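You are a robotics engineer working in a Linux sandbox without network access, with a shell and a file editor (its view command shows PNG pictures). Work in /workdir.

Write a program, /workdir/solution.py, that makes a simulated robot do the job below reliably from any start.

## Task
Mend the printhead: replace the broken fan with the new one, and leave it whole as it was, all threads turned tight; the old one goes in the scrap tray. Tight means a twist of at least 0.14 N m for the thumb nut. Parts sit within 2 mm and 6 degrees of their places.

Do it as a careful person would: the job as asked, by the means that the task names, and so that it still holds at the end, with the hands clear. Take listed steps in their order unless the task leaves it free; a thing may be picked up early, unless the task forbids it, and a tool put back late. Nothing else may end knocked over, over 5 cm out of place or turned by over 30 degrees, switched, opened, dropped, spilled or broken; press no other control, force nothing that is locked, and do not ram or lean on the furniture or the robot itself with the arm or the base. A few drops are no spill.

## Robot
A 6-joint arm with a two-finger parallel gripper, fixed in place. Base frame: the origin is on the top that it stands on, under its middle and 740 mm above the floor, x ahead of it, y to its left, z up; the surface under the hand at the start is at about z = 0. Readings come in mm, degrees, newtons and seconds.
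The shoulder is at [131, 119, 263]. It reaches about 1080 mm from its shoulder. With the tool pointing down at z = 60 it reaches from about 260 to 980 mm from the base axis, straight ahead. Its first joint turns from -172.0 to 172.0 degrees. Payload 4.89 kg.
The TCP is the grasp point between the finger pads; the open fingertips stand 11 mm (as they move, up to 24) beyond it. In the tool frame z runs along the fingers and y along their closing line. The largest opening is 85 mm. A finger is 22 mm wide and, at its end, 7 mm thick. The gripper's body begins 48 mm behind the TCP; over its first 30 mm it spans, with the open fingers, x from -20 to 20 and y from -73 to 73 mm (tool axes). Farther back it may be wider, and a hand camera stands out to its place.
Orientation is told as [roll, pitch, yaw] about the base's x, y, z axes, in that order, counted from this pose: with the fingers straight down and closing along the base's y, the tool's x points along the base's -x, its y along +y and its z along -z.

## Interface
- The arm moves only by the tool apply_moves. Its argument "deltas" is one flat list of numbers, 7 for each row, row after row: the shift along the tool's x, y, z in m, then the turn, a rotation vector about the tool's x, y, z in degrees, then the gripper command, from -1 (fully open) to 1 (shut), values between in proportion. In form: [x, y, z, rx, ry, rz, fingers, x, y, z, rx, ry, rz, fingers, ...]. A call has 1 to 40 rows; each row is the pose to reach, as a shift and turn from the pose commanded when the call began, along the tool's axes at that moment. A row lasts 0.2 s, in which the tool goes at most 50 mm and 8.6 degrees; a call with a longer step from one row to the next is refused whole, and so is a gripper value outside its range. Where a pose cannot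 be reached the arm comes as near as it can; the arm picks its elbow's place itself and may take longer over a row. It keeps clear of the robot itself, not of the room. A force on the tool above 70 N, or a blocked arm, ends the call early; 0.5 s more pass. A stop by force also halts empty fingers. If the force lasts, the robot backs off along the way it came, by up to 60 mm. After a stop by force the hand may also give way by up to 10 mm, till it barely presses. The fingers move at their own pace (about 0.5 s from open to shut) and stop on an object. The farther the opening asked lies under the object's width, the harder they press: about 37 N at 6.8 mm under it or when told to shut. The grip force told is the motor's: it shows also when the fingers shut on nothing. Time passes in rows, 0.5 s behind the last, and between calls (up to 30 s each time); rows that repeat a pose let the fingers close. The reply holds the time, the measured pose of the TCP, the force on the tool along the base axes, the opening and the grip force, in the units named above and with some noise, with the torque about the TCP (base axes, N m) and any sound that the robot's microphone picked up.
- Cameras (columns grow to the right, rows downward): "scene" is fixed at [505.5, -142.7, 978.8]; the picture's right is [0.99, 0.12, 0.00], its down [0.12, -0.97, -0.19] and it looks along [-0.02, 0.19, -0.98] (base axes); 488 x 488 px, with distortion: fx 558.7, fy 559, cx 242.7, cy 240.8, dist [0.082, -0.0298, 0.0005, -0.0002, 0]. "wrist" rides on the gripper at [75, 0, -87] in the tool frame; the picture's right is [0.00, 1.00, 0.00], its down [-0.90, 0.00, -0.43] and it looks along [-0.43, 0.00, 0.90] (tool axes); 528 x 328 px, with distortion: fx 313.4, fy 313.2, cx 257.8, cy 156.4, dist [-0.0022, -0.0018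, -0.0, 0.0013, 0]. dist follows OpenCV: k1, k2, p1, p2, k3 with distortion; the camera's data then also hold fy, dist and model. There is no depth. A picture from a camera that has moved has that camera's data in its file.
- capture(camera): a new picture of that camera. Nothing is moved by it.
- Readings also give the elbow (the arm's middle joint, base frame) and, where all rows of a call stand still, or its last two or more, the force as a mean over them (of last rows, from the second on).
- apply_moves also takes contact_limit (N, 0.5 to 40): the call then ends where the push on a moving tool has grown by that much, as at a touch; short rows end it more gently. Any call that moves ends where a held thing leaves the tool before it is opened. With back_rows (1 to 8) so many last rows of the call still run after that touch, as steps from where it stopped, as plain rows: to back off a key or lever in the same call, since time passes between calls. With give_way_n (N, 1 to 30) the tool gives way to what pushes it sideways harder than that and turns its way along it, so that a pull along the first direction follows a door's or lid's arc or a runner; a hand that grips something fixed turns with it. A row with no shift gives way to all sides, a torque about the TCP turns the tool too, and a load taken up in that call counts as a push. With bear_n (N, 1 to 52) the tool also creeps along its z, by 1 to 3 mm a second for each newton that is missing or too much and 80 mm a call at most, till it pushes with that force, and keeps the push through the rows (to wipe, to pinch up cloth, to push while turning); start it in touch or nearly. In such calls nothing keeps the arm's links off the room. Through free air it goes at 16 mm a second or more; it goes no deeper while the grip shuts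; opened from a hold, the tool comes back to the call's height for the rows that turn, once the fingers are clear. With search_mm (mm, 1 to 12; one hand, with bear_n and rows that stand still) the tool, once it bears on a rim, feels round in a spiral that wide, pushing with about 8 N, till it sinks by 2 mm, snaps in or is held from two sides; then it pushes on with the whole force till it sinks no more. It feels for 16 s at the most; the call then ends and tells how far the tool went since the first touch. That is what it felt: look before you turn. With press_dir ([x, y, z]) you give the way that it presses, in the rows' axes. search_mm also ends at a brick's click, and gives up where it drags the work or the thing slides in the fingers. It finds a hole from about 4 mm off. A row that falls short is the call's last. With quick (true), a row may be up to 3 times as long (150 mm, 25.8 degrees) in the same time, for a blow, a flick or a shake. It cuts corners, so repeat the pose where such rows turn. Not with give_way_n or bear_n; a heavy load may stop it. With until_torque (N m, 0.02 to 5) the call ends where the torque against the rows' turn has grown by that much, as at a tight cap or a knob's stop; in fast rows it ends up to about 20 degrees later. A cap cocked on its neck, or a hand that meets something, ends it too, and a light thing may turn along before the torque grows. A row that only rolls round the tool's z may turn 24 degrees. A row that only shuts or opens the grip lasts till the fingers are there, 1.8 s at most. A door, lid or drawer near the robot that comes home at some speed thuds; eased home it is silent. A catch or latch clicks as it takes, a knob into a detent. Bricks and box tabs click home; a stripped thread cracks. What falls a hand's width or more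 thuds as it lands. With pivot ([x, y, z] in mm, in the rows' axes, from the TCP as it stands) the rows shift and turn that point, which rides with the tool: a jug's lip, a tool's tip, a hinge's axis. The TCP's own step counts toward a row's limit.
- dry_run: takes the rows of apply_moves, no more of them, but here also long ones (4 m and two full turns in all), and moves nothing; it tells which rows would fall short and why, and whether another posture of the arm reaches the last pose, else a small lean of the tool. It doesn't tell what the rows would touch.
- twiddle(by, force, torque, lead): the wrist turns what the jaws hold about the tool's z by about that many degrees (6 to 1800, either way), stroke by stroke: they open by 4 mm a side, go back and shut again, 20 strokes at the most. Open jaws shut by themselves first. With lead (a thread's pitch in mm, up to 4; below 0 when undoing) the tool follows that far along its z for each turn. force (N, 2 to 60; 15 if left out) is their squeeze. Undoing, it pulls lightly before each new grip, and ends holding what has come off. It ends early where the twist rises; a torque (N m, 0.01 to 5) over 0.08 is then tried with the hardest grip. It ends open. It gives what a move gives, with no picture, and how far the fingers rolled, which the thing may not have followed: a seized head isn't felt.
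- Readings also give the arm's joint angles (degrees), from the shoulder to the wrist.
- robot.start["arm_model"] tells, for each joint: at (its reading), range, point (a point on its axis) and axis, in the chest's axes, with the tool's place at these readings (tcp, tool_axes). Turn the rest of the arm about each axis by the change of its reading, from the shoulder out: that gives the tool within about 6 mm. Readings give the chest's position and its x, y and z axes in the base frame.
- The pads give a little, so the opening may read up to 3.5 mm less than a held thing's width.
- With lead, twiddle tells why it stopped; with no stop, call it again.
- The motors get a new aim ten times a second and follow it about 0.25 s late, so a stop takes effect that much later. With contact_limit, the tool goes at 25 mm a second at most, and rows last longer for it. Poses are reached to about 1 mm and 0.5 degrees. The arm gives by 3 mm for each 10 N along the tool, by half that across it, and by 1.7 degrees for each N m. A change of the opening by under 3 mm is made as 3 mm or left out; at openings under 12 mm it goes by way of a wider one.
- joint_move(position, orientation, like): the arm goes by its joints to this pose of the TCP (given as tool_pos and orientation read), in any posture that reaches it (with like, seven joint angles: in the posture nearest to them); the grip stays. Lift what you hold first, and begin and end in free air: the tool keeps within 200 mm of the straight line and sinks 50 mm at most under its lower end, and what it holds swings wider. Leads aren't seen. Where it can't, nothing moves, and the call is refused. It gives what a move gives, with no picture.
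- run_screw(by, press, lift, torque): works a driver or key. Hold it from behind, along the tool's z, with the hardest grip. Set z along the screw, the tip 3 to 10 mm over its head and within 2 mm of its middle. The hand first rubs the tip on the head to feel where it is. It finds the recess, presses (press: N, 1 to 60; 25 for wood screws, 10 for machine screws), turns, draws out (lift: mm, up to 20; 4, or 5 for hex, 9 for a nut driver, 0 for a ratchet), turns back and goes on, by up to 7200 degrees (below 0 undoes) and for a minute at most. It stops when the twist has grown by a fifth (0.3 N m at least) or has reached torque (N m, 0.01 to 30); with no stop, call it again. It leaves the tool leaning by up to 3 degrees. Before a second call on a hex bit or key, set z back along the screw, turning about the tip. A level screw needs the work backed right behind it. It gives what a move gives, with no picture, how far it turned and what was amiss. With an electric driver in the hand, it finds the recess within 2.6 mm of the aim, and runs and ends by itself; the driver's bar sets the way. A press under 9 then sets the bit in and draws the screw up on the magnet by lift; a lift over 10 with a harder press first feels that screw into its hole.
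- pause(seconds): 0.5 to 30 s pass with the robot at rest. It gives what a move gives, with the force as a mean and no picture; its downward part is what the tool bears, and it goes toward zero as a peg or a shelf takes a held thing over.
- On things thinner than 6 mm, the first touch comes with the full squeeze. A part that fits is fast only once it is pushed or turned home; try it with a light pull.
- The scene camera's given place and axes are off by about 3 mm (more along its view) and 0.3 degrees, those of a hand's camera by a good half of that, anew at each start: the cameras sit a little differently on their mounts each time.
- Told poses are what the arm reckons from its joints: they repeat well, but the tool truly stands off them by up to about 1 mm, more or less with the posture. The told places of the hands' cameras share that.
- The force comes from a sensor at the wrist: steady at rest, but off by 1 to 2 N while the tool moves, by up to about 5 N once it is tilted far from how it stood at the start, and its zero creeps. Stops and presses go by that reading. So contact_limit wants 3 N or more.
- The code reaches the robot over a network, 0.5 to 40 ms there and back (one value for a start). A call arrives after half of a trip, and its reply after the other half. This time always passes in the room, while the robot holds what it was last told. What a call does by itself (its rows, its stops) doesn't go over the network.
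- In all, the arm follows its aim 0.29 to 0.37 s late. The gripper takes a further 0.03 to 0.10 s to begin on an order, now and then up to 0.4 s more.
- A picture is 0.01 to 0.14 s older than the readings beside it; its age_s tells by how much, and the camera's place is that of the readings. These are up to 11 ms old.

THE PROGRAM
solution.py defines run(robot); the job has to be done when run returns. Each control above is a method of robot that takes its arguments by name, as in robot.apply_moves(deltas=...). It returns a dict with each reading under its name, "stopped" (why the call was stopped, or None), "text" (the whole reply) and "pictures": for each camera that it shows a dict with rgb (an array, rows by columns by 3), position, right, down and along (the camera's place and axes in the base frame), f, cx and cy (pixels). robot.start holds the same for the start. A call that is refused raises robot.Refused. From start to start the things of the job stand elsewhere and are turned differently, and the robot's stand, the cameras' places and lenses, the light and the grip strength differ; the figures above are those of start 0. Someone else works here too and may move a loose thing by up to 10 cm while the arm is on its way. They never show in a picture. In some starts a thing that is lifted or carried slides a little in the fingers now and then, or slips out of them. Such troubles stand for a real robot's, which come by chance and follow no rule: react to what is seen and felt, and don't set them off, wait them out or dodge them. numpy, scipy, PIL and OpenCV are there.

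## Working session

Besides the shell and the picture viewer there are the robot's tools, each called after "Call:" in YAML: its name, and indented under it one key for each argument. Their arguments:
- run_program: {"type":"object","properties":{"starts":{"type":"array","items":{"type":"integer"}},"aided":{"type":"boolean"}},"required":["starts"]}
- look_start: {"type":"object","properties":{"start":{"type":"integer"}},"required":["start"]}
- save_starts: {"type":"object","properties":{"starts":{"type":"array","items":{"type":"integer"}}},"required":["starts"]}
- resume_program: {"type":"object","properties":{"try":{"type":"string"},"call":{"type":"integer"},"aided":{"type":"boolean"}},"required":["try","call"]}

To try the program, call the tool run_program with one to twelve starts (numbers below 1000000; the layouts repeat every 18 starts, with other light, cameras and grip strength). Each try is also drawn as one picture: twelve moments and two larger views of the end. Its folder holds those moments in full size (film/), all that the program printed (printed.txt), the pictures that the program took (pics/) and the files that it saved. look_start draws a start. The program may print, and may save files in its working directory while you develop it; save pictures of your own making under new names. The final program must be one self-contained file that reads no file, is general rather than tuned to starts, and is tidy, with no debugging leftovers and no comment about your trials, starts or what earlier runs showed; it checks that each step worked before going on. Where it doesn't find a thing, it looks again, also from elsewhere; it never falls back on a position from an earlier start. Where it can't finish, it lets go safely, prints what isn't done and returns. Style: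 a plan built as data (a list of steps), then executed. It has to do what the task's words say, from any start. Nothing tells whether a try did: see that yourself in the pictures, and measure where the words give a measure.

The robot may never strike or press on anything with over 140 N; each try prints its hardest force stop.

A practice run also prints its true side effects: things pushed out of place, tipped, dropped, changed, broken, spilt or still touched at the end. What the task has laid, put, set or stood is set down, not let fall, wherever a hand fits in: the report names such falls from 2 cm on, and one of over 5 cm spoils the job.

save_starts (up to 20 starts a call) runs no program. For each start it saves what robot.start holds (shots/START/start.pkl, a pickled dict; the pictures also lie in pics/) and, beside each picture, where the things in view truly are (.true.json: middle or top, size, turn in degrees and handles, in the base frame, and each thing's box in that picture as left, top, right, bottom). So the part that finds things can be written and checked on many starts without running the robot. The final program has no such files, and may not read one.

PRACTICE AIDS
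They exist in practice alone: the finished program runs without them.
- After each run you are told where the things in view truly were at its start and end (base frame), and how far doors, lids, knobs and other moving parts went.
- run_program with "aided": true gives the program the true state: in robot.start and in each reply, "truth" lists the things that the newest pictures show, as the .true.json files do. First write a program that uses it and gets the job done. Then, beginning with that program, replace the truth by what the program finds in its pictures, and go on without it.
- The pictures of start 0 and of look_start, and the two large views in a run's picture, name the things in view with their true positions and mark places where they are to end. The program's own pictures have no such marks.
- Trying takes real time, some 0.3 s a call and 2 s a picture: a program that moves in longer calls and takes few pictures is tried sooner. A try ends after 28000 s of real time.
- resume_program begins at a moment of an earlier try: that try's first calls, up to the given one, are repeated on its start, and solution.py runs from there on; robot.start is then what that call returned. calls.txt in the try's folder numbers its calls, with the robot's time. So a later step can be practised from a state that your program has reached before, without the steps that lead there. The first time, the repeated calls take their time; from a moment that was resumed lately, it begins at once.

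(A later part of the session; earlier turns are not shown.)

```bash
cd /workdir/dev; cat geo.py shapes.py find.py
```

```text
import copy
import functools
import itertools
import math
from collections import namedtuple

import cv2
import numpy as np
from scipy import ndimage
from scipy.spatial import ConvexHull
from scipy.spatial.transform import Rotation


# ---------------------------------------------------------------- geometry (mm, degrees)

def wrap(angle, period=360.0):
    return (angle + period / 2) % period - period / 2


def pose(xyz=(0, 0, 0), yaw=0.0, pitch=0.0, roll=0.0):
    """A 4x4 pose: rolled about x, pitched about y, turned about z, then shifted."""
    m = np.eye(4)
    m[:3, :3] = Rotation.from_euler("xyz", [roll, pitch, yaw], degrees=True).as_matrix()
    m[:3, 3] = xyz
    return m


def nudge(vector):
    """The pose made of a shift and a rotation vector; also many at once."""
    vector = np.asarray(vector, float)
    flat = vector.reshape(-1, 6)
    m = np.tile(np.eye(4), (len(flat), 1, 1))
    m[:, :3, :3] = Rotation.from_rotvec(flat[:, 3:], degrees=True).as_matrix()
    m[:, :3, 3] = flat[:, :3]
    return m.reshape(vector.shape[:-1] + (4, 4))


def nudged(m, vector, axes=np.eye(4)):
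    """Pose m shifted, and turned about its own middle, along the axes of another pose."""
    pivot = axes.copy()
    pivot[:3, 3] = m[:3, 3]
    return pivot @ nudge(vector) @ inv(pivot) @ m


def as_vector(m):
    return np.r_[m[:3, 3], Rotation.from_matrix(m[:3, :3]).as_rotvec(degrees=True)]


def inv(m):
    return np.linalg.inv(m)


def apply(m, points):
    """Points carried by a pose, or by each of many."""
    shift = m[:3, 3] if m.ndim == 2 else m[:, None, :3, 3]
    return np.asarray(points, float) @ np.swapaxes(m[..., :3, :3], -1, -2) + shift


def unit(vectors):
    return vectors / (np.linalg.norm(vectors, axis=-1, keepdims=True) + 1e-9)


def yaw_of(m):
    return math.degrees(math.atan2(m[1, 0] - m[0, 1], m[0, 0] + m[1, 1]))


def tilt_of(m):
    return math.degrees(math.acos(min(1.0, max(-1.0, m[2, 2]))))


def lifted(m, dz):
    return pose((0, 0, dz)) @ m


def apart(a, b):
    """Level distance between two poses."""
    return float(np.hypot(*(a[:2, 3] - b[:2, 3])))


def grid(*axes):
    return np.stack(np.meshgrid(*axes, indexing="ij"), -1).reshape(-1, len(axes))


def span(half, step):
    n = int(round(half / step))
    return np.arange(-n, n + 1) * float(step)


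def ring(radius, z=0.0, count=24, middle=(0, 0)):
    turn = np.linspace(0, 2 * np.pi, count, endpoint=False)
    return np.column_stack([middle[0] + radius * np.cos(turn), middle[1] + radius * np.sin(turn), np.full(count, z)])


def disc(radius):
    size = 2 * max(1, int(round(radius))) + 1
    return cv2.getStructuringElement(cv2.MORPH_ELLIPSE, (size, size))


def sample(image, uv):
    """Bilinear values of an image at pixel positions of any shape; 0 outside it."""
    flat = np.ascontiguousarray(uv, np.float32).reshape(-1, 2)
    count = len(flat)
    flat = np.vstack([flat, np.zeros((-count % 1024, 2), np.float32)]).reshape(-1, 1024, 2)
    values = cv2.remap(image, flat, None, cv2.INTER_LINEAR)
    return values.reshape((-1,) + image.shape[2:])[:count].reshape(uv.shape[:-1] + image.shape[2:])


# ---------------------------------------------------------------- pictures

class View:
    """A picture with its camera; `mount` corrects the camera's told pose."""

    def __init__(self, picture, mount=np.eye(4)):
        self.rgb = np.asarray(picture["rgb"], np.float32)
        self.smooth = cv2.GaussianBlur(self.rgb, (0, 0), 0.8)
        self.told = np.eye(4)
        axes = np.column_stack([picture["right"], picture["down"], picture["along"]])
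        self.told[:3, :3] = Rotation.from_matrix(axes).as_matrix()
        self.told[:3, 3] = picture["position"]
        self.frame = self.told @ mount
        self.focal = np.array([picture["f"], picture.get("fy", picture["f"])], float)
        self.centre = np.array([picture["cx"], picture["cy"]], float)
        self.dist = np.asarray(picture.get("dist", np.zeros(5)), float)

    @property
    def eye(self):
        return self.frame[:3, 3]

    def _distort(self, xy):
        k1, k2, p1, p2, k3 = self.dist
        x, y = xy[..., 0], xy[..., 1]
        r2 = np.minimum(x * x + y * y, 1.5)
        radial = 1 + r2 * (k1 + r2 * (k2 + r2 * k3))
        return np.stack([x * radial + 2 * p1 * x * y + p2 * (r2 + 2 * x * x),
                         y * radial + p1 * (r2 + 2 * y * y) + 2 * p2 * x * y], -1)

    def project(self, points, frame=None):
        frame = self.frame if frame is None else frame
        local = (np.asarray(points, float) - frame[:3, 3]) @ frame[:3, :3]
        xy = np.clip(local[..., :2] / np.maximum(local[..., 2:], 1.0), -5, 5)
        return self._distort(xy) * self.focal + self.centre

    def ray(self, uv):
        seen = (np.asarray(uv, float) - self.centre) / self.focal
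        xy = seen.copy()
        for _ in range(8):
            xy += seen - self._distort(xy)
        direction = np.concatenate([xy, np.ones(xy.shape[:-1] + (1,))], -1) @ self.frame[:3, :3].T
        return unit(direction)

    def on_level(self, uv, z):
        direction = self.ray(uv)
        return self.eye + direction * ((z - self.eye[2]) / np.minimum(direction[..., 2:], -1e-3))

    def inside(self, uv, margin=2):
        rows, cols = self.rgb.shape[:2]
        return ((uv[..., 0] > margin) & (uv[..., 0] < cols - 1 - margin)
                & (uv[..., 1] > margin) & (uv[..., 1] < rows - 1 - margin))

    def mm_per_px(self, point):
        return float(np.linalg.norm(np.asarray(point) - self.eye) / self.focal[0])
from geo import *
#--
# ---------------------------------------------------------------- shapes
# A part's frame lies in its middle, z towards the face that is on top in the printhead.
# The head's frame lies on the bench under the stack, with x towards the duct's spout.

HOLES = [(20, 20), (-20, -20), (20, -20), (-20, 20)]
STUDS = HOLES[:2]
NUTS = {"nut 1": STUDS[0], "nut 2": STUDS[1]}
STUD_TOP = 91.0
ROUND, SHARP, BORE, RIM, HUB, BAR = range(6)

# For each edge point: its direction, the normals of the two faces that meet there, the way out and its sort.
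Edges = namedtuple("Edges", "points along left right out sort")


def pick(edges, keep):
    return Edges(*(column[keep] for column in edges))


def joined(many):
    return Edges(*map(np.concatenate, zip(*many)))


def carried(m, edges):
    return Edges(apply(m, edges.points), *(column @ m[:3, :3].T for column in edges[1:5]), edges.sort)


def hull_edges(hull, pitch):
    rows = []
    for face, (corners, neighbours) in enumerate(zip(hull.simplices, hull.neighbors)):
        for k, other in enumerate(neighbours):
            left, right = hull.equations[[face, other], :3]
            if other > face and left @ right < 0.9999:
                a, b = hull.points[np.delete(corners, k)]
                count = max(1, round(np.linalg.norm(b - a) / pitch))
                rows += [(a + (b - a) * (n + 0.5) / count, unit(b - a), left, right, unit(left + right),
                          SHARP if left @ right < 0.75 else ROUND) for n in range(count)]
    return Edges(*map(np.array, zip(*rows)))


def circle(radius, z, sort, middle=(0, 0), count=12):
    """A round mark on a face."""
    out, face = ring(1, count=count), np.tile((0, 0, np.sign(z)), (count, 1))
    return Edges(ring(radius, z, count, middle), np.cross(face, out), face, face, out, np.full(count, sort))


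def slab(half_x, half_y, half_z, rounding):
    corner = ring(rounding, count=12)[:4, :2] + (half_x - rounding, half_y - rounding)
    return np.array([(sx * x, sy * y, sz * half_z) for x, y in corner for sx, sy, sz in grid(*[(1, -1)] * 3)])


class Shape:
    """Convex lumps, given by their corners, with marks on their faces."""

    def __init__(self, lumps, marks, pitch=2.2):
        self.lumps, self.marks = lumps, joined(marks)
        self.corners = np.vstack(lumps)
        hulls = [ConvexHull(lump) for lump in lumps]
        self.planes = [hull.equations for hull in hulls]
        edges = joined([hull_edges(hull, pitch) for hull in hulls] + [self.marks])
        touching = sum((edges.points @ planes[:, :3].T + planes[:, 3]).max(1) < 0.1 for planes in self.planes)
        self.edges = pick(edges, touching < 2)

    def foot(self, m):
        return apply(m, self.corners)[..., 2].min(-1)

    def seen_from(self, eye):
        """The edges that an eye at this place of the shape's frame sees, and which of them bound the shape."""
        sight = unit(eye - self.edges.points)
        seen, bounding = facing(self.edges, sight)
        for planes in self.planes:
            height = self.edges.points @ planes[:, :3].T + planes[:, 3]
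            rate = sight @ planes[:, :3].T + 1e-9
            enter = np.where(rate < 0, -height / rate, 0).max(1)
            leave = np.where(rate > 0, -height / rate, np.inf).min(1)
            seen &= (height.max(1) < 0.1) | (leave < enter)
        return pick(self.edges, seen), bounding[seen]


def facing(edges, sight):
    left, right = (sight * edges.left).sum(-1), (sight * edges.right).sum(-1)
    bounding = ((left > 0) != (right > 0)) & (edges.sort <= SHARP)
    least = np.where(edges.sort == SHARP, 0.0, 0.35)
    return np.where(edges.sort == ROUND, bounding, np.maximum(left, right) > least), bounding


def plate_marks(half_z, opening):
    return [mark for z in (half_z, -half_z) for mark in
            [circle(2.5, z, BORE, hole) for hole in HOLES] + [circle(opening, z, RIM, count=48)]]


def guard_bars():
    x, y, side, face = grid(span(7.5, 2.5), (-10.87, -3.63, 3.63, 10.87), (1, -1), (1, -1)).T
    ahead, aside, up = (np.outer(factor, axis) for factor, axis in zip((1 + 0 * x, side, face), np.eye(3)))
    return Edges(np.column_stack([x, y + 1.05 * side, 3 * face]), ahead, up, up, aside, np.full(len(x), BAR))


SPOUT = np.array([(x, side * y, z) for x, y, z in ((26.95, 16, 7), (34, 16, 7), (46, 14, -7), (26.95, 14, -7))
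                  for side in (1, -1)])
NUT = Shape([np.vstack([ring(radius, z, 36) for z in ends]) for radius, ends in ((10.9, (7.5, -2.5)), (5, (-2.5, -7.5)))],
            [circle(2.4, z, BORE) for z in (7.5, -7.5)], pitch=1.6)
GUARD = Shape([slab(25, 25, 4.5, 3)], plate_marks(4.5, 16.5) + [guard_bars()])
DUCT = Shape([slab(27, 27, 7, 3), SPOUT], plate_marks(7, 16.5))
FAN = Shape([slab(25, 25, 7.5, 3.5)], plate_marks(7.5, 23) + [circle(8.7, 7.5, HUB, count=28)])
TRAY = Shape([grid((55, -55), (60, -60), (15, -15))], [circle(1, 15, HUB, count=1)], pitch=5)

# colour: its body's; label: that of the sticker on its top; area: the patch it makes in a picture (mm2);
# width: across the grip; period: the turn after which it is the same; seat: its middle's height in the head;
# middle: the middle of its bulk.
Kind = namedtuple("Kind", "shape colour label area width height period seat middle", defaults=[pose()])
KINDS = {
    "nut": Kind(NUT, "brass", None, (150, 1300), 22, 15, 15, 91.5, pose((0, 0, 2.5))),
    "guard": Kind(GUARD, "white", None, (350, 5000), 50, 9, 180, 79.5),
    "duct": Kind(DUCT, "teal", None, (600, 7000), 54, 14, 360, 68.0),
    "old fan": Kind(FAN, "tan", "red", (600, 5500), 50, 15, 90, 53.5),
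    "new fan": Kind(FAN, "black", "green", (600, 6500), 50, 15, 90, 53.5),
    "tray": Kind(TRAY, "red", None, (4000, 26000), 110, 30, 180, 0.0),
}
FLIP = pose(roll=180)


def kind(name):
    return KINDS["nut" if name.startswith("nut") else name]


def righted(name, m):
    """The guard is the same on both faces, so it is never upside down."""
    return m @ FLIP if name == "guard" and tilt_of(m) > 90 else m


def head_top():
    """The guard and both nuts as one shape, in the head's frame."""
    parts = [(GUARD, pose((0, 0, kind("guard").seat)))] + [(NUT, pose((*stud, kind("nut").seat))) for stud in STUDS]
    return Shape([apply(m, lump) for shape, m in parts for lump in shape.lumps],
                 [carried(m, shape.marks) for shape, m in parts])
from shapes import *
#--
# ---------------------------------------------------------------- colours

class Look(View):
    """A picture with masks of its colours, judged against the bench, its commonest plain grey."""

    def __init__(self, picture, mount=np.eye(4), hidden=()):
        super().__init__(picture, mount)
        soft = cv2.GaussianBlur(self.rgb, (0, 0), 1.3) + 8
        level = np.log(soft)
        steep = np.sqrt(sum((cv2.Sobel(level, cv2.CV_32F, *axis, ksize=3) / 8) ** 2
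                            for axis in ((1, 0), (0, 1))).max(2))
        grey = soft.mean(2)
        dull = (steep < 0.02) & (np.ptp(soft, axis=2) < 0.38 * grey) & (grey > 65) & (grey < 205)
        bench = np.median(soft[dull] if dull.sum() > 500 else soft.reshape(-1, 3), axis=0)
        r, g, b = np.moveaxis((self.smooth + 8) / bench, 2, 0)
        light = (r + g + b) / 3
        tint = (np.maximum(np.maximum(r, g), b) - np.minimum(np.minimum(r, g), b)) / light
        self.clear = self._blotted(np.ones(grey.shape, np.uint8), hidden)
        masks = {
            "brass": (b < 0.68 * g) & (r > 1.05 * g) & (r < 1.9 * g),
            "teal": (g > 1.4 * r) & (b > 0.76 * g) & (b < 1.15 * g),
            "green": (g > 1.3 * r) & (b < 0.74 * g) & (g > 0.6),
            "red": (r > 1.9 * g) & (r > 1.9 * b),
            "white": (light > min(1.4, 235 / bench.mean())) & (tint < 0.35),
            "black": (light < 0.5) & (tint < 0.45),
            "tan": (r > 1.1 * b) & (r < 1.6 * b) & (r < 1.25 * g) & (g > b) & (light < 1.45),
            "bench": (light > 0.55) & (light < 1.4) & (tint < 0.16) & (steep < 0.035),
        }
        self.masks = {colour: mask * self.clear for colour, mask in masks.items()}
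        self.masks["paper"] = self._paper()

    def _blotted(self, mask, lumps):
        for lump in lumps:
            cv2.fillConvexPoly(mask, cv2.convexHull(self.project(lump).astype(np.int32)), 0)
        return mask

    def behind(self, lumps):
        """The same look without what these convex lumps hide."""
        look = copy.copy(self)
        look.clear = self._blotted(self.clear.copy(), lumps)
        return look

    def _paper(self):
        """Where large white sheets are, with all that is drawn on them."""
        white = cv2.morphologyEx(self.masks["white"], cv2.MORPH_CLOSE, disc(2))
        white = cv2.morphologyEx(white, cv2.MORPH_OPEN, disc(2))
        paper = np.zeros_like(white)
        for contour in cv2.findContours(white, cv2.RETR_EXTERNAL, cv2.CHAIN_APPROX_SIMPLE)[0]:
            hull = cv2.convexHull(contour)
            corners = self.on_level(hull[:, 0].astype(float), 100.0)[:, :2]
            if cv2.contourArea(corners.astype(np.float32)) > 6000:
                cv2.fillConvexPoly(paper, hull, 1)
        return paper

    def shows(self, uv, margin=2):
        return self.inside(uv, margin) & (sample(self.clear, uv) > 0)

    def share(self, colour, points):
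        """Which part of these points of the base frame shows this colour."""
        uv = self.project(points)
        uv = uv[self.shows(uv)]
        return float(sample(self.masks[colour], uv).mean()) if len(uv) else 0.0

    def body(self, own):
        """Where things of this kind's colour are, with their labels and holes filled in."""
        mask = self.masks[own.colour]
        if own.label:
            _, patches, stats, _ = cv2.connectedComponentsWithStats(self.masks[own.label])
            large = stats[:, cv2.CC_STAT_AREA] * (self.eye[2] / self.focal[0]) ** 2 > 2500
            mask = (mask | self.masks[own.label]) & ~cv2.dilate(large[patches] * self.masks[own.label], disc(2))
        mask = cv2.morphologyEx(cv2.morphologyEx(mask, cv2.MORPH_CLOSE, disc(1)), cv2.MORPH_OPEN, disc(1))
        return ndimage.binary_fill_holes(mask).astype(np.uint8)

    def blobs(self, mask, z, least, most):
        """Middles, on level z, of the patches of a mask whose area (mm2) is in this range."""
        _, _, stats, middles = cv2.connectedComponentsWithStats(mask)
        found = []
        for pixels, uv in zip(stats[1:, cv2.CC_STAT_AREA], middles[1:]):
            if pixels < 8:
                continue
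            here, right, below = self.on_level(uv + [(0, 0), (1, 0), (0, 1)], z)
            if least < pixels * abs(np.cross(right - here, below - here)[2]) < most:
                found.append(here)
        return found


def guess_heads(look):
    """Rough poses of what looks like the whole printhead, the likeliest first."""
    nuts = look.blobs(cv2.morphologyEx(look.masks["brass"], cv2.MORPH_CLOSE, disc(1)), 96, 120, 1300)
    top, around = grid(span(24, 4), span(24, 4), [84.0]), ring(95, 20, 60)
    ranked = []
    for a in nuts:
        for b in nuts:
            gap = np.linalg.norm(a - b)
            if not 46 < gap < 68:
                continue
            head = pose((*(a + b)[:2] / 2, 0), math.degrees(math.atan2(*(a - b)[1::-1])) - 45)
            white = look.share("white", apply(head, top))
            paper = max(look.share(colour, apply(head, around)) for colour in ("paper", "white"))
            score = min(white, 0.4) + 0.6 * spout_share(look, head) - 2 * paper - abs(gap - 56.6) / 40
            if white > 0.15 and score > 0:
                ranked.append((score, head))
    return [head for _, head in sorted(ranked, key=lambda entry: -entry[0])]


def spout_share(look, head):
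    return look.share("teal", apply(head, grid([30, 34, 38], span(12, 4), [71.0])))


# ---------------------------------------------------------------- fitting shapes to pictures

def in_picture(look, edges, m, frame):
    """Pixels of edges at pose m (or at many), and the outward unit normals there."""
    to_camera = inv(frame) @ m
    sight = edges.points - inv(to_camera)[..., None, :3, 3]
    across = np.cross(edges.along, sight)
    across *= np.sign((across * edges.out).sum(-1, keepdims=True))
    normals = unit(across @ np.swapaxes(to_camera[..., :2, :3], -1, -2))
    return look.project(apply(m, edges.points), frame), normals


def find_edges(look, uv, normals, reach):
    """For each pixel the likeliest edge along its normal: how far off it lies, and a weight."""
    steps = span(reach + 1, 0.5)
    across = np.column_stack([normals[:, 1], -normals[:, 0]])
    line = uv[:, None] + steps[:, None] * normals[:, None]
    profile = sum(sample(look.smooth, line + k * across[:, None]) for k in (-0.8, 0, 0.8)) / 3
    slope = np.sqrt(((profile[:, 2:] - profile[:, :-2]) ** 2).mean(2))
    before, here, after = slope[:, :-2], slope[:, 1:-1], slope[:, 2:]
    steps = steps[2:-2]
    merit = np.where((here >= before) & (here > after), np.sqrt(here) * np.exp(-(steps / reach) ** 2), 0)
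    best = (np.arange(len(uv)), merit.argmax(1))
    bend = np.minimum(before[best] - 2 * here[best] + after[best], -1e-6)
    offset = steps[best[1]] + np.clip(0.25 * (before[best] - after[best]) / bend, -0.5, 0.5)
    return offset, here[best] ** 2 / (here[best] ** 2 + 3.5 ** 2) * (merit[best] > 0)


def fit_edges(looks, shape, place, spread, reaches):
    """Least squares of a shape's edges against pictures.

    `place(x)` gives the shape's pose and a correction of the camera for the unknowns x, whose
    prior is zero with the given spread. Each sort of edge may also seem a little wider or
    narrower, as blur and glare make it. Returns x and the share of edge points that fit.
    """
    count, sorts = len(spread), BAR + 1
    prior = np.r_[np.asarray(spread, float) ** -2, np.full(sorts, 0.15 ** -2)]
    x, share = np.zeros(count), 0.0
    for reach in reaches:
        m, mount = place(x)
        varied = [place(x + 0.01 * step) for step in np.eye(count)]
        rows, offsets, weights = [], [], []
        for look in looks:
            edges, bounding = shape.seen_from(apply(inv(m), look.eye))
            uv, normals = in_picture(look, edges, m, look.frame @ mount)
            moved = [look.project(apply(other, edges.points), look.frame @ shift) for other, shift in varied]
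            slopes = np.column_stack([((p - uv) * normals).sum(1) / 0.01 for p in moved])
            offset, weight = find_edges(look, uv, normals, reach)
            shown = look.shows(uv, reach + 3)
            rows.append(np.hstack([slopes, np.eye(sorts)[np.where(bounding, ROUND, edges.sort)]])[shown])
            offsets.append(offset[shown])
            weights.append(weight[shown])
        matrix, offsets, weights = map(np.concatenate, (rows, offsets, weights))
        change = np.zeros(len(prior))
        for scale in (reach, reach / 2, reach / 4, reach / 4):
            trust = weights / (1 + ((offsets - matrix @ change) / scale) ** 2) ** 2 / 0.5 ** 2
            pull = matrix.T @ (trust * offsets)
            pull[:count] -= prior[:count] * x
            change = np.linalg.solve(matrix.T @ (trust[:, None] * matrix) + np.diag(prior), pull)
        x = x + change[:count]
        fitting = np.minimum(1, 1.5 * weights) * (np.abs(offsets - matrix @ change) < 0.8)
        share = float(fitting.sum() / max(len(fitting), 50 * len(looks)))
    return x, share


def calibrate(looks, head):
    """The camera's true seat on its mount, and the head's pose, from looks all round the head."""
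    x, share = fit_edges(looks, head_top(), lambda x: (head @ nudge(x[:6]), nudge(x[6:])),
                         (5, 5, 0.05, 0.1, 0.1, 5, 3, 3, 3, 0.3, 0.3, 0.3), (6, 5, 4, 3, 2, 2, 1.5, 1.5))
    return inv(looks[0].told) @ looks[0].frame @ nudge(x[6:]), head @ nudge(x[:6]), share


def colour_merit(looks, own, m):
    """How well (0 to 1) the colours agree with a thing at pose m: its body, and the side its label is on."""
    bodies, labels = [], []
    for look in looks:
        eye = apply(inv(m), look.eye)
        edges, bounding = own.shape.seen_from(eye)
        bodies.append(look.share(own.colour, apply(m, (edges.points - 1.8 * edges.out)[bounding])))
        face = unit(eye)[2]
        if own.label and abs(face) > 0.3:
            label = look.share(own.label, apply(m, ring(4.5, math.copysign(own.height / 2, face))))
            labels.append(label if face > 0 else 1 - label)
    return min(1.0, 0.3 + 1.4 * np.mean(bodies)) * min(1.0, 0.4 + 0.8 * np.mean(labels or [1.0]))


def refine(looks, own, guess, spread, axes=np.eye(4)):
    """The pose near a guess at which a thing fits the pictures, and its merit (0 to 1)."""
    x, share = fit_edges(looks, own.shape, lambda x: (nudged(guess, x, axes), np.eye(4)), spread, (4, 3, 2, 2, 1.5))
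    m = nudged(guess, x, axes)
    return m, share * colour_merit(looks, own, m)


class Rater:
    """Rates many poses of a thing at once, by blurred edges and by where its colour ends."""

    def __init__(self, looks, own, near, blur):
        self.looks, self.fields = looks, []
        self.edges = pick(own.shape.edges, slice(None, None, 3))
        for look in looks:
            pixels = max(0.7, blur / look.mm_per_px(near))
            soft = cv2.GaussianBlur(look.rgb, (0, 0), 1.0)
            gx, gy = (cv2.Sobel(soft, cv2.CV_32F, *axis, ksize=3) / 8 for axis in ((1, 0), (0, 1)))
            strength = (gx * gx + gy * gy).mean(2, keepdims=True)
            lie = np.dstack([(gx * gx - gy * gy).mean(2), (2 * gx * gy).mean(2)]) / np.sqrt(strength * (strength + 100) + 1e-6)
            body = look.body(own).astype(np.float32)
            ends = np.dstack([cv2.Sobel(body, cv2.CV_32F, *axis, ksize=3) / -8 for axis in ((1, 0), (0, 1))])
            field = np.dstack([lie, 3 * ends]) * cv2.erode(look.clear, disc(1))[..., None]
            self.fields.append(pixels * cv2.GaussianBlur(field, (0, 0), pixels))

    def __call__(self, poses):
        if len(poses) > 1500:
            return np.concatenate([self(some) for some in np.array_split(poses, len(poses) // 1000 + 1)])
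        total = 0
        for look, field in zip(self.looks, self.fields):
            seen, bounding = facing(self.edges, unit(apply(inv(poses), look.eye[None]) - self.edges.points))
            uv, normals = in_picture(look, self.edges, poses, look.frame)
            (a, b, c, d), (x, y) = np.moveaxis(sample(field, uv), 2, 0), np.moveaxis(normals, 2, 0)
            total += ((a * (x * x - y * y) + b * 2 * x * y) * seen).sum(1) / (seen.sum(1) + 5)
            total += ((c * x + d * y) * bounding).sum(1) / (bounding.sum(1) + 5)
        return total


def best_fit(looks, own, seeds, spread, axes=np.eye(4), tries=3, blur=1.0):
    """The best fitting pose, and its merit, from many seeds that each may be off by the spread."""
    chance = np.random.default_rng(0)
    near = seeds[:, :3, 3].mean(0)
    rate = Rater(looks, own, near, blur)
    chosen = []
    for m in seeds[np.argsort(-rate(seeds))[:600]]:
        if len(chosen) < 3 * tries and all(np.abs(m[:3, 3] - other[:3, 3]).max() > 5 or m[:3, 2] @ other[:3, 2] < 0.9
                                           or abs(m[:3, 0] @ other[:3, 0]) < 0.9 for other in chosen):
            chosen.append(m)
    for scale in (0.7, 0.5, 0.35, 0.25, 0.15):
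        if scale == 0.35 and blur > 1:
            rate = Rater(looks, own, near, 1.0)
        noise = np.vstack([np.zeros(6), chance.normal(size=(60, 6)) * spread * scale])
        swarms = np.array([nudged(m, noise, axes) for m in chosen])
        scores = rate(swarms.reshape(-1, 4, 4)).reshape(len(chosen), -1)
        chosen = swarms[np.arange(len(chosen)), scores.argmax(1)]
    best = chosen[np.argsort(-scores.max(1))[:tries]]
    return max((refine(looks, own, m, spread, axes) for m in best), key=lambda fit: fit[1])


def fit_any_way(looks, own, near, ground):
    """The pose, and its merit, of a thing that lies in any attitude within about 45 mm of a point."""
    level = ground.values.min()
    places = grid(near[0] + span(45, 3), near[1] + span(45, 3), level + np.arange(6.0, 112, 3))
    density = np.where((places[:, 2] > ground.at(places)) & (places[:, 2] < ground.at(places, 24) + 0.6 * own.width), 1.0, 0.3)
    for look in looks:
        sigma = 0.3 * own.width / look.mm_per_px(near)
        body = np.where(look.clear, look.body(own), 0.3).astype(np.float32)
        density = density * (0.1 + sample(cv2.GaussianBlur(body, (0, 0), sigma), look.project(places)))
    middle = places[density.argmax()]
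    chance = np.random.default_rng(0)
    count = {15: 1500, 90: 5000}.get(own.period, 8000)
    seeds = nudge(np.column_stack([middle + chance.normal(size=(count, 3)) * own.width / np.array([14, 14, 9]),
                                   Rotation.random(count, 0).as_rotvec(degrees=True)]))
    flat = np.array([pose(yaw=yaw) @ side for yaw in range(0, own.period, 6) for side in (np.eye(4), FLIP)])
    seeds[:count // 3, :3, :3] = flat[chance.integers(len(flat), size=count // 3), :3, :3]
    corners = apply(seeds[::2], own.shape.corners)
    seeds[::2, 2, 3] -= (corners[..., 2] - ground.at(corners)).min(1)
    seeds[:, 2, 3] += np.maximum(0, level - own.shape.foot(seeds))
    m, _ = best_fit(looks, own, seeds, (4, 4, 4, 10, 10, 10), tries=5, blur=own.width / 20)
    if own.shape is NUT:
        attitudes = [pose(yaw=yaw, pitch=pitch) for pitch in (0, 42, 90, 180) for yaw in range(0, 360, 30 if pitch % 180 else 360)]
        twins = [m] + [pose((m @ own.middle)[:3, 3]) @ attitude @ inv(own.middle) for attitude in attitudes]
    else:
        twins = [m @ pose(yaw=yaw) @ side for yaw in ((0, 90) if own.period == 180 else (0,)) for side in (np.eye(4), FLIP)]

    def likelihood(fit):
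        corners = apply(fit[0], own.shape.corners)
        depth = ground.at(corners) - corners[:, 2]
        sunk = corners[:, 2].min() < level - 2.5 or np.mean((depth > 2.5) & (depth < 9)) > 0.2
        return fit[1] * (0.7 if sunk else 1)

    return max((refine(looks, own, twin, (3, 3, 3, 6, 6, 6)) for twin in twins), key=likelihood)
```

```bash
cd /workdir/dev; cat arm.py bench.py grasp.py
```

```text
from find import *
#--
# ---------------------------------------------------------------- the arm
# The hand's frame sits at the TCP with z up the fingers and y along their closing line;
# the wrist camera is on its -x side.

TO_TOOL = np.array([-1.0, 1.0, -1.0])
FULL_OPENING = 85.0
WRIST_RANGE = 155.0


class Setback(Exception):
    """A step went wrong in a way that a fresh look and a new attempt may mend."""


class Bump(Setback):
    """The hand ran into something."""


def finger_reach(opening):
    """How far the fingertips stand beyond the TCP."""
    return float(np.interp(opening, (0, 22, 30, 50, 60, 72, 85), (24, 24.3, 23.8, 21.4, 19.2, 15.9, 11.1)))


def finger_lumps(opening):
    """The corners of both fingers with their links."""
    tip, half = -finger_reach(opening), opening / 2
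    slices = ((12, (0, 9), tip - 1), (12, (0, 17), tip + 12), (14, (0, 24), tip + 30), (20, (0, 36), 48))
    return [np.array([(sx * x, side * (half + y), z) for x, ys, z in slices for y in ys for sx in (1, -1)])
            for side in (1, -1)]


def hand_points(opening):
    """Points all over the fingers, the gripper's body, the camera and the wrist."""
    tip, half = -finger_reach(opening), opening / 2
    slices = [(span(11, 5.5), half + np.array(ys), [tip + z]) for ys, z in
              (((0, 7.5), 0), ((0, 10), 7), ((0, 14), 14), ((0, 9, 18), 22), ((0, 10, 21), 30), ((0, 12, 26), 39))]
    slices += [(span(18, 12), half + np.array((0, 11, 22, 32)), [tip + 48]), (span(20, 10), np.linspace(0, 73, 7), (50, 70)),
               (span(42, 14), (0, 20, 42), (82, 120, 170)), (np.linspace(-100, -55, 4), (0, 12, 24), (68, 105))]
    points = np.vstack([grid(*axes) for axes in slices])
    return np.vstack([points, points * (1, -1, 1), ring(60, 215), ring(140, 235)])


def lean(hands):
    """Degrees by which hands lean away from the camera's side, and along their closing line."""
    up = hands[..., 2, :3]
    return np.degrees(np.arctan2(-up[..., 0], up[..., 2])), np.degrees(np.arcsin(np.clip(up[..., 1], -1, 1)))


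def upright_enough(hands):
    pitch, roll = lean(hands)
    return (pitch > -43) & (pitch < 56) & (np.abs(roll) < 47)


class Arm:
    """Moves, always reckoned from the measured pose."""

    def __init__(self, robot):
        self.robot = robot
        self.fingers = -1.0
        self.load = None
        self._read(robot.start)
        self.pillar = np.add(robot.start["arm_model"]["point"][0], robot.start["chest position"])[:2]
        x, y = self.hand[:2, 3] - self.pillar
        self.side_offset = math.hypot(x, y) * math.sin(math.atan2(y, x) - math.radians(self.joints[0]))
        self.wrist_zero = wrap(self.joints[6] - self.joints[0] + yaw_of(self.hand))

    def _read(self, reply):
        roll, pitch, yaw = reply["orientation"]
        self.hand = pose(reply["tool_pos"], yaw, pitch, roll)
        self.opening = reply["grip_width"]
        self.force = np.array(reply["ft_force"], float)
        self.joints = reply["joint angles"]
        self.stopped = reply["stopped"] or ""
        if self.load is not None and (self.opening < self.load - 6 or "left the tool" in self.stopped):
            self.load = None
            raise Setback("the part slipped out of the fingers")

    @property
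    def at(self):
        return self.hand[:3, 3].copy()

    def heading(self, xyz):
        """The hand's yaw at this place with the wrist in the middle of its range."""
        x, y = np.asarray(xyz)[:2] - self.pillar
        swing = math.asin(min(1.0, max(-1.0, self.side_offset / max(1.0, math.hypot(x, y)))))
        return math.degrees(math.atan2(y, x) - swing) + self.wrist_zero

    def wrist(self, goal):
        return wrap(self.heading(goal[:3, 3]) - yaw_of(goal))

    def way(self, goal, pace, start=None):
        """Poses on the straight way to a goal, one for each row; the wrist turns within its range."""
        start = self.hand if start is None else start
        wrist = self.joints[6] + wrap(self.wrist(start) - self.joints[6]) if start is self.hand else self.wrist(start)
        turn = self.heading(goal[:3, 3]) - self.wrist(goal) - self.heading(start[:3, 3]) + wrist
        turn += wrap(yaw_of(goal) - yaw_of(start) - turn)
        tip = as_vector(inv(pose(yaw=turn) @ start) @ goal)[3:]
        shift = goal[:3, 3] - start[:3, 3]
        count = max(1, math.ceil(max(np.linalg.norm(shift) / pace, (abs(turn) + np.linalg.norm(tip)) / 8)))
        shares = np.arange(1, count + 1) / count
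        poses = np.array([pose(yaw=share * turn) @ start @ nudge(np.r_[0, 0, 0, share * tip]) for share in shares])
        poses[:, :3, 3] = start[:3, 3] + np.outer(shares, shift)
        return poses

    def _rows(self, poses):
        """The rows for some poses; their turns count on past half a turn."""
        rows, turn = [], np.zeros(3)
        for m in poses:
            shift, short = np.split(as_vector(inv(self.hand) @ m), 2)
            turn = min(short, short - 360 * unit(short), key=lambda option: np.linalg.norm(option - turn))
            rows += [*(shift * TO_TOOL / 1000), *(turn * TO_TOOL), self.fingers]
        return [float(number) for number in rows]

    def swing(self, goal):
        """Poses that swing the hand about the robot's pillar till it bears as the goal does."""
        angle, axis = wrap(self.heading(goal[:3, 3]) - self.heading(self.at)), pose((*self.pillar, 0))
        return [axis @ pose(yaw=part) @ inv(axis) @ self.hand for part in np.linspace(0, angle, math.ceil(abs(angle) / 2) + 1)[1:]]

    def can_follow(self, way, *further):
        """Whether the arm gets along a way and on to some further poses."""
        stages = [*way[::len(way) // 25 + 1], way[-1], *further]
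        return "would fall short" not in self.robot.dry_run(deltas=self._rows(stages))

    def follow(self, poses, rest=0, guard=None):
        """Runs through poses. With a guard (N) it stops at a touch and returns False."""
        poses = list(poses) + [poses[-1]] * rest
        limits = {"contact_limit": guard} if guard else {}
        while poses:
            turned = np.cumsum([np.linalg.norm(as_vector(inv(a) @ b)[3:]) for a, b in zip([self.hand] + poses, poses[:40])])
            batch, poses = poses[:int((turned < 170).sum())], poses[int((turned < 170).sum()):]
            reply = self.robot.apply_moves(deltas=self._rows(batch), **limits)
            self._read(reply)
            if self.stopped and guard:
                return False
            if self.stopped:
                raise Bump("the hand met something on its way")
            miss = as_vector(inv(self.hand) @ batch[-1])
            if "out of reach" in reply["text"] and (np.linalg.norm(miss[:3]) > 6 or np.linalg.norm(miss[3:]) > 4):
                raise Setback("the arm fell short of a pose")
        return True

    def move(self, goal, pace=35.0, rest=0, guard=None):
        return self.follow(self.way(goal, pace), rest, guard)

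    def settle(self, goal, within=0.45):
        """Takes out what is left of the error at a pose nearby."""
        for _ in range(4):
            miss = as_vector(inv(self.hand) @ goal)
            if np.linalg.norm(miss[:2]) < within and abs(miss[2]) < 2 * within and np.linalg.norm(miss[3:]) < 1.5 * within:
                break
            self.move(goal, pace=10, rest=1)

    def rise(self, dz, pace=35.0, rest=0, guard=None):
        return self.move(lifted(self.hand, dz), pace, rest, guard)

    def open_to(self, opening):
        self.load = None
        self.fingers = 1 - 2 * opening / FULL_OPENING
        if abs(self.opening - opening) > 1.5:
            self.follow([self.hand], rest=1)

    def grip(self, width):
        """Shuts the fingers; True if they hold something of this width."""
        self.fingers = 1.0
        self.follow([self.hand], rest=2)
        self.load = width if -3.5 < self.opening - width < 2.2 else None
        return self.load is not None

    def twiddle(self, degrees, lead, torque):
        """Turns a nut for a while; True if it ends holding the nut."""
        self.load = None
        reply = self.robot.twiddle(by=degrees, lead=math.copysign(lead, degrees), force=15, torque=torque)
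        self._read(reply)
        holding = reply["finger_force"] > 5 and self.opening > 12
        self.load = self.opening if holding else None
        self.fingers = 1.0 if holding else 1 - 2 * max(self.opening, 32) / FULL_OPENING
        return holding
from arm import *
#--
# ---------------------------------------------------------------- the bench

# Boxes (x from, x to, y from, y to, top) that hold the head without its loose parts, and the tray.
HEAD_BOXES = [(-60, 60, -48, 48, 8), (-35, 35, -32, 32, 16), (-64, 0, -6, 6, 37), (0, 48, -11, 11, 42),
              (-26, 26, -26, 26, 46)] + [(x - 3, x + 3, y - 3, y + 3, STUD_TOP) for x, y in STUDS]
TRAY_BOXES = [(-55, -49, -60, 60, 15), (49, 55, -60, 60, 15), (-55, 55, -60, -54, 15), (-55, 55, 54, 60, 15),
              (-55, 55, -60, 60, -11)]
TRAY_FLOOR = 4.0
MAP_CELL, MAP_HALF = 2.0, 520.0
MAP_STEPS = span(MAP_HALF, MAP_CELL)
TALLEST = 280.0


def box_corners(box):
    return grid(box[:2], box[2:4], [box[4]])


class Chart:
    """Values on a grid over the bench round the head."""

    def __init__(self, middle, values):
        self.middle, self.values, self.grown = middle, values, {0: values}

    def index(self, points):
        return np.round((np.asarray(points)[..., :2] - self.middle + MAP_HALF) / MAP_CELL).astype(np.int32)

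    def at(self, points, margin=0):
        """The greatest value within the margin of each place."""
        if margin not in self.grown:
            self.grown[margin] = cv2.dilate(self.values, disc(margin / MAP_CELL))
        index = np.clip(self.index(points), 0, len(self.values) - 1)
        return self.grown[margin][index[..., 0], index[..., 1]]

    def paint(self, points, value):
        cv2.fillConvexPoly(self.values, cv2.convexHull(self.index(points)[:, ::-1].copy()), float(value))

    def distances(self, free):
        """A chart of how far each place is from one that is not free."""
        return Chart(self.middle, MAP_CELL * cv2.distanceTransform(free.astype(np.uint8), cv2.DIST_L2, 5))


def crowding(terrain, hands, opening):
    """How much the hand at each of these poses would be in the way of things; 0 if well clear."""
    points, level, total = apply(hands, hand_points(opening)), terrain.values.min(), 0
    for margin, over, weight in ((0, 0, 4.0), (4, 2, 0.5), (12, 8, 0.12)):
        tops = terrain.at(points, margin)
        total += weight * np.clip(np.where(tops > level + 1, tops + over - points[..., 2], 0).max(-1), 0, 6)
    return total


class Bench:
    """What is known of the bench and the things on it, and the looking that tells it."""

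    def __init__(self, robot, arm):
        self.robot, self.arm = robot, arm
        self.mount = np.eye(4)
        self.head = self.seen_bare = self.explained = self.bare = self.tall = self.wide = None
        self.fixtures = 0
        self.bumps = []
        self.where, self.clearness, self.lost = {}, {}, set()

    @property
    def level(self):
        return self.head[2, 3] if self.head is not None else 0.0

    def look(self, camera="wrist", hidden=()):
        picture = self.robot.capture(camera=camera)["pictures"][camera]
        if camera != "wrist":
            return Look(picture)
        fingers = [apply(self.arm.hand, lump) for lump in finger_lumps(self.arm.opening)]
        return Look(picture, self.mount, [*fingers, *hidden])

    def seat(self, name, stud=(0, 0)):
        return self.head @ pose((*stud, kind(name).seat))

    def remember(self, name, m):
        self.where[name] = righted(name, m)
        self.lost.discard(name)
        return self.where[name]

    def lose(self, name, m=None):
        self.where[name] = self.where.get(name, self.head) if m is None else m
        self.lost.add(name)

    def known(self, without=None):
        return {name: m for name, m in self.where.items() if name != without and name not in self.lost}

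    # -- charts

    def extend_map(self, looks):
        """Notes where the bench shows bare. All else is taken to be the taller the wider and farther off it is."""
        if self.seen_bare is None:
            self.seen_bare, self.explained = (Chart(self.head[:2, 3].copy(), np.zeros((len(MAP_STEPS),) * 2, np.uint8))
                                              for _ in range(2))
        middle, seen_bare = self.seen_bare.middle, self.seen_bare.values
        places = grid(middle[0] + MAP_STEPS, middle[1] + MAP_STEPS, [self.level]).reshape(*seen_bare.shape, 3)
        for look in looks:
            uv = look.project(places)
            plain = cv2.morphologyEx(look.masks["bench"] & ~look.masks["paper"], cv2.MORPH_OPEN, disc(3))
            seen_bare |= look.shows(uv) & (sample(plain, uv) > 0) & (np.linalg.norm(places - look.eye, axis=2) < 1.7 * look.eye[2])
        self.explained.paint(ring(100, middle=middle), 1)
        for name, m in self.known().items():
            self.explained.paint(np.vstack([ring(26) + corner for corner in apply(m, kind(name).shape.corners)]), 1)
        patches = cv2.connectedComponents(seen_bare | self.explained.values)[1]
        other = cv2.morphologyEx((patches != patches[len(patches) // 2, len(patches) // 2]).astype(np.uint8), cv2.MORPH_OPEN, disc(6))
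        other |= self.fixtures
        self.wide = cv2.morphologyEx(other, cv2.MORPH_OPEN, disc(20))
        height = np.maximum(3 * self.explained.distances(other).values,
                            2.5 * self.wide * (np.linalg.norm(places[..., :2] - middle, axis=2) - 200))
        self.tall = Chart(middle, np.where(other, self.level + np.minimum(height, TALLEST), -TALLEST).astype(np.float32))
        self.bare = self.explained.distances(cv2.morphologyEx(seen_bare & ~other, cv2.MORPH_CLOSE, disc(2)))

    def ground(self, without=None):
        """A chart of the heights of the bench and of the known things on it."""
        lumps = [apply(self.head, box_corners(box)) for box in HEAD_BOXES]
        for name, m in self.known(without).items():
            lumps += [apply(m, lump) for lump in (map(box_corners, TRAY_BOXES) if name == "tray" else kind(name).shape.lumps)]
        chart = Chart(self.tall.middle, np.full_like(self.tall.values, self.level))
        for lump in sorted(lumps, key=lambda lump: lump[:, 2].max()):
            chart.paint(lump, lump[:, 2].max())
        return chart

    def terrain(self, without=None):
        """A chart of the heights of all that stands on the bench, known or not."""
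        bumps = Chart(self.tall.middle, np.full_like(self.tall.values, self.level))
        for bump in self.bumps:
            bumps.paint(ring(60, middle=bump), bump[2])
        return Chart(bumps.middle, np.maximum.reduce([self.ground(without).values, self.tall.values, bumps.values]))

    # -- finding things

    def cover(self, name, z):
        """The lumps of the other known parts that lie wholly above this height."""
        lumps = [apply(m, lump) for other, m in self.known(name).items() for lump in kind(other).shape.lumps]
        return [lump for lump in lumps if lump[:, 2].min() > z]

    def twins(self, name):
        return [m for other, m in self.known(name).items() if kind(other) is kind(name)]

    def sightings(self, looks, name):
        """Rough places of a thing in pictures from several sides, the likeliest first."""
        own, ground, ranked = kind(name), self.ground(name), []
        bodies = [look.body(own) for look in looks]
        heights = self.level + np.arange(own.height / 2, 105, 8)
        fixtures = ground.distances(np.zeros_like(self.wide) | self.fixtures)
        patch = np.vstack([ring(own.width / 4, count=8), np.zeros(3)])
        for look, body in zip(looks, bodies):
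            found = look.blobs(body, heights[0], *own.area)
            found += look.blobs(look.masks[own.label], heights[0], 60, 700) if own.label else []
            for point in found:
                points = np.array([look.on_level(look.project(point), z) for z in heights])
                points = points[points[:, 2] < ground.at(points, 24) + own.height / 2 + 4]
                votes, shown = 0.0, 1.0
                for other, mask in zip(looks, bodies):
                    uv = other.project(points[:, None] + patch)
                    votes, shown = votes + (sample(mask, uv) * other.shows(uv)).mean(1), shown + other.shows(uv).mean(1)
                point = points[np.argmax(votes / shown)]
                label = look.share(own.label, point + ring(4, own.height / 2)) if own.label else 0
                doubt = (np.linalg.norm(point[:2] - self.where[name][:2, 3]) / 150 + max(0, self.tall.at(point)) / 120
                         - 4 * np.max(votes / shown) - 2 * min(1, 2 * label))
                if (look.share("paper", point[None]) < 0.5 and np.linalg.norm(point[:2] - self.head[:2, 3]) < MAP_HALF - 60
                        and fixtures.at(point) < 40
                        and all(np.linalg.norm(point - twin[:3, 3]) > 14 for twin in self.twins(name))):
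                    ranked.append((doubt, point))
        return [point for _, point in sorted(ranked, key=lambda entry: entry[0])]

    def levelled(self, looks, name, m, merit):
        """A fit made exact by the knowledge that the thing lies flat on the bench, if it does."""
        own = kind(name)
        if tilt_of(m) < (12 if own.shape is NUT else 3) and abs(m[2, 3] - self.level - own.height / 2) < 3:
            flat = pose((*m[:2, 3], self.level + own.height / 2), yaw_of(m))
            flat, flat_merit = refine(looks, own, flat, (2, 2, 0.2, 0.1, 0.1, 2))
            if flat_merit > merit - 0.06:
                return flat, flat_merit
        return m, merit

    def identify(self, looks, name, near):
        """Fits a thing, however it lies, to looks from several sides; True if it is there."""
        if name == "tray":
            seeds = [pose((near[0] + x, near[1] + y, self.level + 15), yaw) for x, y, yaw in grid(span(24, 4), span(24, 4), span(90, 6))]
            m, merit = best_fit(looks, kind(name), np.array(seeds), (4, 4, 0.2, 0.1, 0.1, 5), blur=3)
        else:
            looks = [look.behind(self.cover(name, near[2] + kind(name).width / 2 + 8)) for look in looks]
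            m, merit = self.levelled(looks, name, *fit_any_way(looks, kind(name), near, self.ground(name)))
        note("identify", name, (m, merit))
        if merit < 0.48 or any(np.linalg.norm(m[:3, 3] - twin[:3, 3]) < 12 for twin in self.twins(name)):
            return False
        self.remember(name, m)
        self.clearness[name] = merit
        return True

    def confirm(self, name, hidden=()):
        """The pose of a thing by a new picture; a setback unless it is close to where it was."""
        own, last = kind(name), self.where[name]
        looks = [self.look(hidden=[*hidden, *self.cover(name, apply(last, own.shape.corners)[:, 2].max() + 5)])]
        seeds = nudged(last, grid(span(6, 2), span(6, 2), span(2, 2), [0], [0], span(6, 3)))
        flat = name == "tray" or (own.shape is NUT and tilt_of(last) < 2)
        spread = (2, 2, 0.3, 0.2, 0.2, 2) if flat else (2, 2, 2, 2.5, 2.5, 2.5)
        fits = [refine(looks, own, last, spread),
                best_fit(looks, own, seeds[seeds[:, 2, 3] == last[2, 3]] if flat else seeds, spread, tries=2)]
        m, merit = max((self.levelled(looks, name, *fit) for fit in fits), key=lambda fit: fit[1])
        note("confirm", name, (m, merit))
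        if merit < 0.68 * self.clearness.get(name, 0.9):
            self.lose(name)
            raise Setback(f"the {name} is not where it was")
        return self.remember(name, m)

    def nut_height(self, look, stud):
        """How far over its seat a nut stands on this stud, or None."""
        seat = self.seat("nut", stud)
        seeds = np.array([lifted(seat, dz) for dz in np.arange(-1.0, 8)])
        m, merit = best_fit([look], kind("nut"), seeds, (0.15, 0.15, 2, 0.3, 0.3, 0.1), tries=1)
        note("nut on stud", stud, (m, merit))
        height = m[2, 3] - seat[2, 3]
        return height if merit > 0.5 and apart(m, seat) < 1.5 and height > -2.5 else None

    def fit_held(self, name, expected, give):
        """The pose of the held part, or None; `give` is how far it may be off in x, y and z."""
        own, looks = kind(name), [self.look()]
        spread = (*give, 0.5, 0.5, 0.5) if own.shape is NUT else (2, 2, 2, 2, 2, 1)
        fits = [refine(looks, own, lifted(expected, dz), spread) for dz in (0, -3.5)[:1 + (give[2] > 1)]]
        m, merit = max(fits[0], *((m, merit - 0.04) for m, merit in fits), key=lambda fit: fit[1])
        if own.shape is not NUT or merit < 0.45:
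            seeds = nudged(expected, grid(span(12, 1.5), [0], span(9, 3), [0], span(24, 4), [0]), self.arm.hand)
            other, other_merit = best_fit(looks, own, seeds, (2, 1, 2, 0.7, 3, 1), self.arm.hand, tries=2)
            if other_merit > merit + (0.25 if own.shape is NUT else 0.04):
                m, merit = other, other_merit
        note("held", name, (m, merit), as_vector(inv(self.arm.hand) @ m))
        return m if merit > 0.4 else None
from bench import *
#--
# ---------------------------------------------------------------- grasps

# hand: its pose in the part's frame; square: whether it comes straight down on the part's top;
# cost: for a small patch under the pads and for the regrasps that are needed after it.
Grasp = namedtuple("Grasp", "hand width square cost")
REGRASP_COST = 7.0
PLAY = 14.0


def rests(name):
    """The directions of a part's frame that may point down as it is laid, with the regrasps then left."""
    shape = kind(name).shape
    sides = [(-1, 0, 0)] if shape is DUCT else ring(1, count=72 if shape is NUT else 4)
    return [(np.array(down, float), left) for down, left in
            [((0, 0, -1), 0), ((0, 0, 1), 0 if shape is GUARD else 2)] + [(side, 1) for side in sides]]


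def ways_to_lay(name, in_hand, width):
    """Hand poses over the origin that stand the held part on the level, each with its cost, the best first."""
    points, ways = hand_points(width), []
    for down, left in rests(name):
        x, y, z = -in_hand[:3, :3] @ down
        if abs(y) < 0.1 and z > 0.5:
            hand = pose(roll=math.degrees(math.asin(y))) @ pose(pitch=-math.degrees(math.atan2(x, z)))
            part = hand @ in_hand
            hand = pose((-part[0, 3], -part[1, 3], -kind(name).shape.foot(part))) @ hand
            poke = max(0.0, 0.3 - apply(hand, points)[:, 2].min())
            if upright_enough(hand) and poke < 6:
                ways.append((REGRASP_COST * left + 0.8 * poke + tilt_of(hand) / 60 + 20 * abs(y), hand))
    return sorted(ways, key=lambda way: way[0])


def side_grips(own):
    """Grasps on a part's sides at all slants; the less of the pads bears, the more they cost."""
    is_nut, reach = own.shape is NUT, finger_reach(own.width)
    side = grid([0], [0], span(5, 0.5)) if is_nut else grid(span(25, 1), [0], span(own.height / 2, 0.5))
    deepest = 5.5 if is_nut else own.height / 2 - 2.4
    turns = range(0, own.period, 180 if own.shape is DUCT else 90)
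    for turn, pitch, bite, aside in grid(turns, range(-180, 180, 10), deepest - np.arange(0, 12, 2), span(5 * is_nut, 5)):
        hand = pose(pitch=pitch) @ pose((aside, 0, reach - bite))
        x, _, z = apply(inv(hand), side).T
        bearing = ((np.abs(x) <= 11 - 1.5 * is_nut) & (z >= -reach)).mean() / (1 if is_nut else 0.44)
        if bearing > 0.3:
            yield Grasp(own.middle @ pose(yaw=turn) @ hand, own.width, pitch == aside == 0 and bite > deepest - 3,
                        3 * max(0, 1 - bearing) + abs(aside) / 10)


def face_grips(own):
    """Grasps on a plate's faces."""
    for spin, turn in grid(range(0, own.period, 10), (90, 270)):
        hand = pose(yaw=spin, pitch=90) @ pose((0, 0, finger_reach(own.height) + 10), turn)
        yield Grasp(hand, own.height, False, REGRASP_COST)


@functools.cache
def grasps(name):
    """All grasps of a part, each with the cost of what is then left to do."""
    own, found = kind(name), []
    for grasp in itertools.chain(side_grips(own), () if own.shape is NUT else face_grips(own)):
        ways = ways_to_lay(name, inv(grasp.hand), grasp.width)
        cost = grasp.cost + (0 if grasp.square else REGRASP_COST + (ways[0][0] if ways else 4 * REGRASP_COST))
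        found += [grasp._replace(hand=pose(yaw=turn) @ grasp.hand, cost=cost) for turn in range(0, 360, own.period)]
    return found


def grasps_at(name, m, level):
    """The grasps of a part at this pose over a bench at this level, their hand poses and their costs."""
    every = grasps(name)
    hands = m @ np.array([grasp.hand for grasp in every])
    options, hands = list(itertools.compress(every, upright_enough(hands))), hands[upright_enough(hands)]
    costs = np.array([grasp.cost + tilt_of(hand) / 60 for grasp, hand in zip(options, hands)])
    for width in {grasp.width for grasp in options}:
        some = np.array([grasp.width == width for grasp in options])
        costs[some] += 10 * np.maximum(0, level + 0.9 - apply(hands[some], hand_points(width))[..., 2].min(1))
    return options, hands, costs
```

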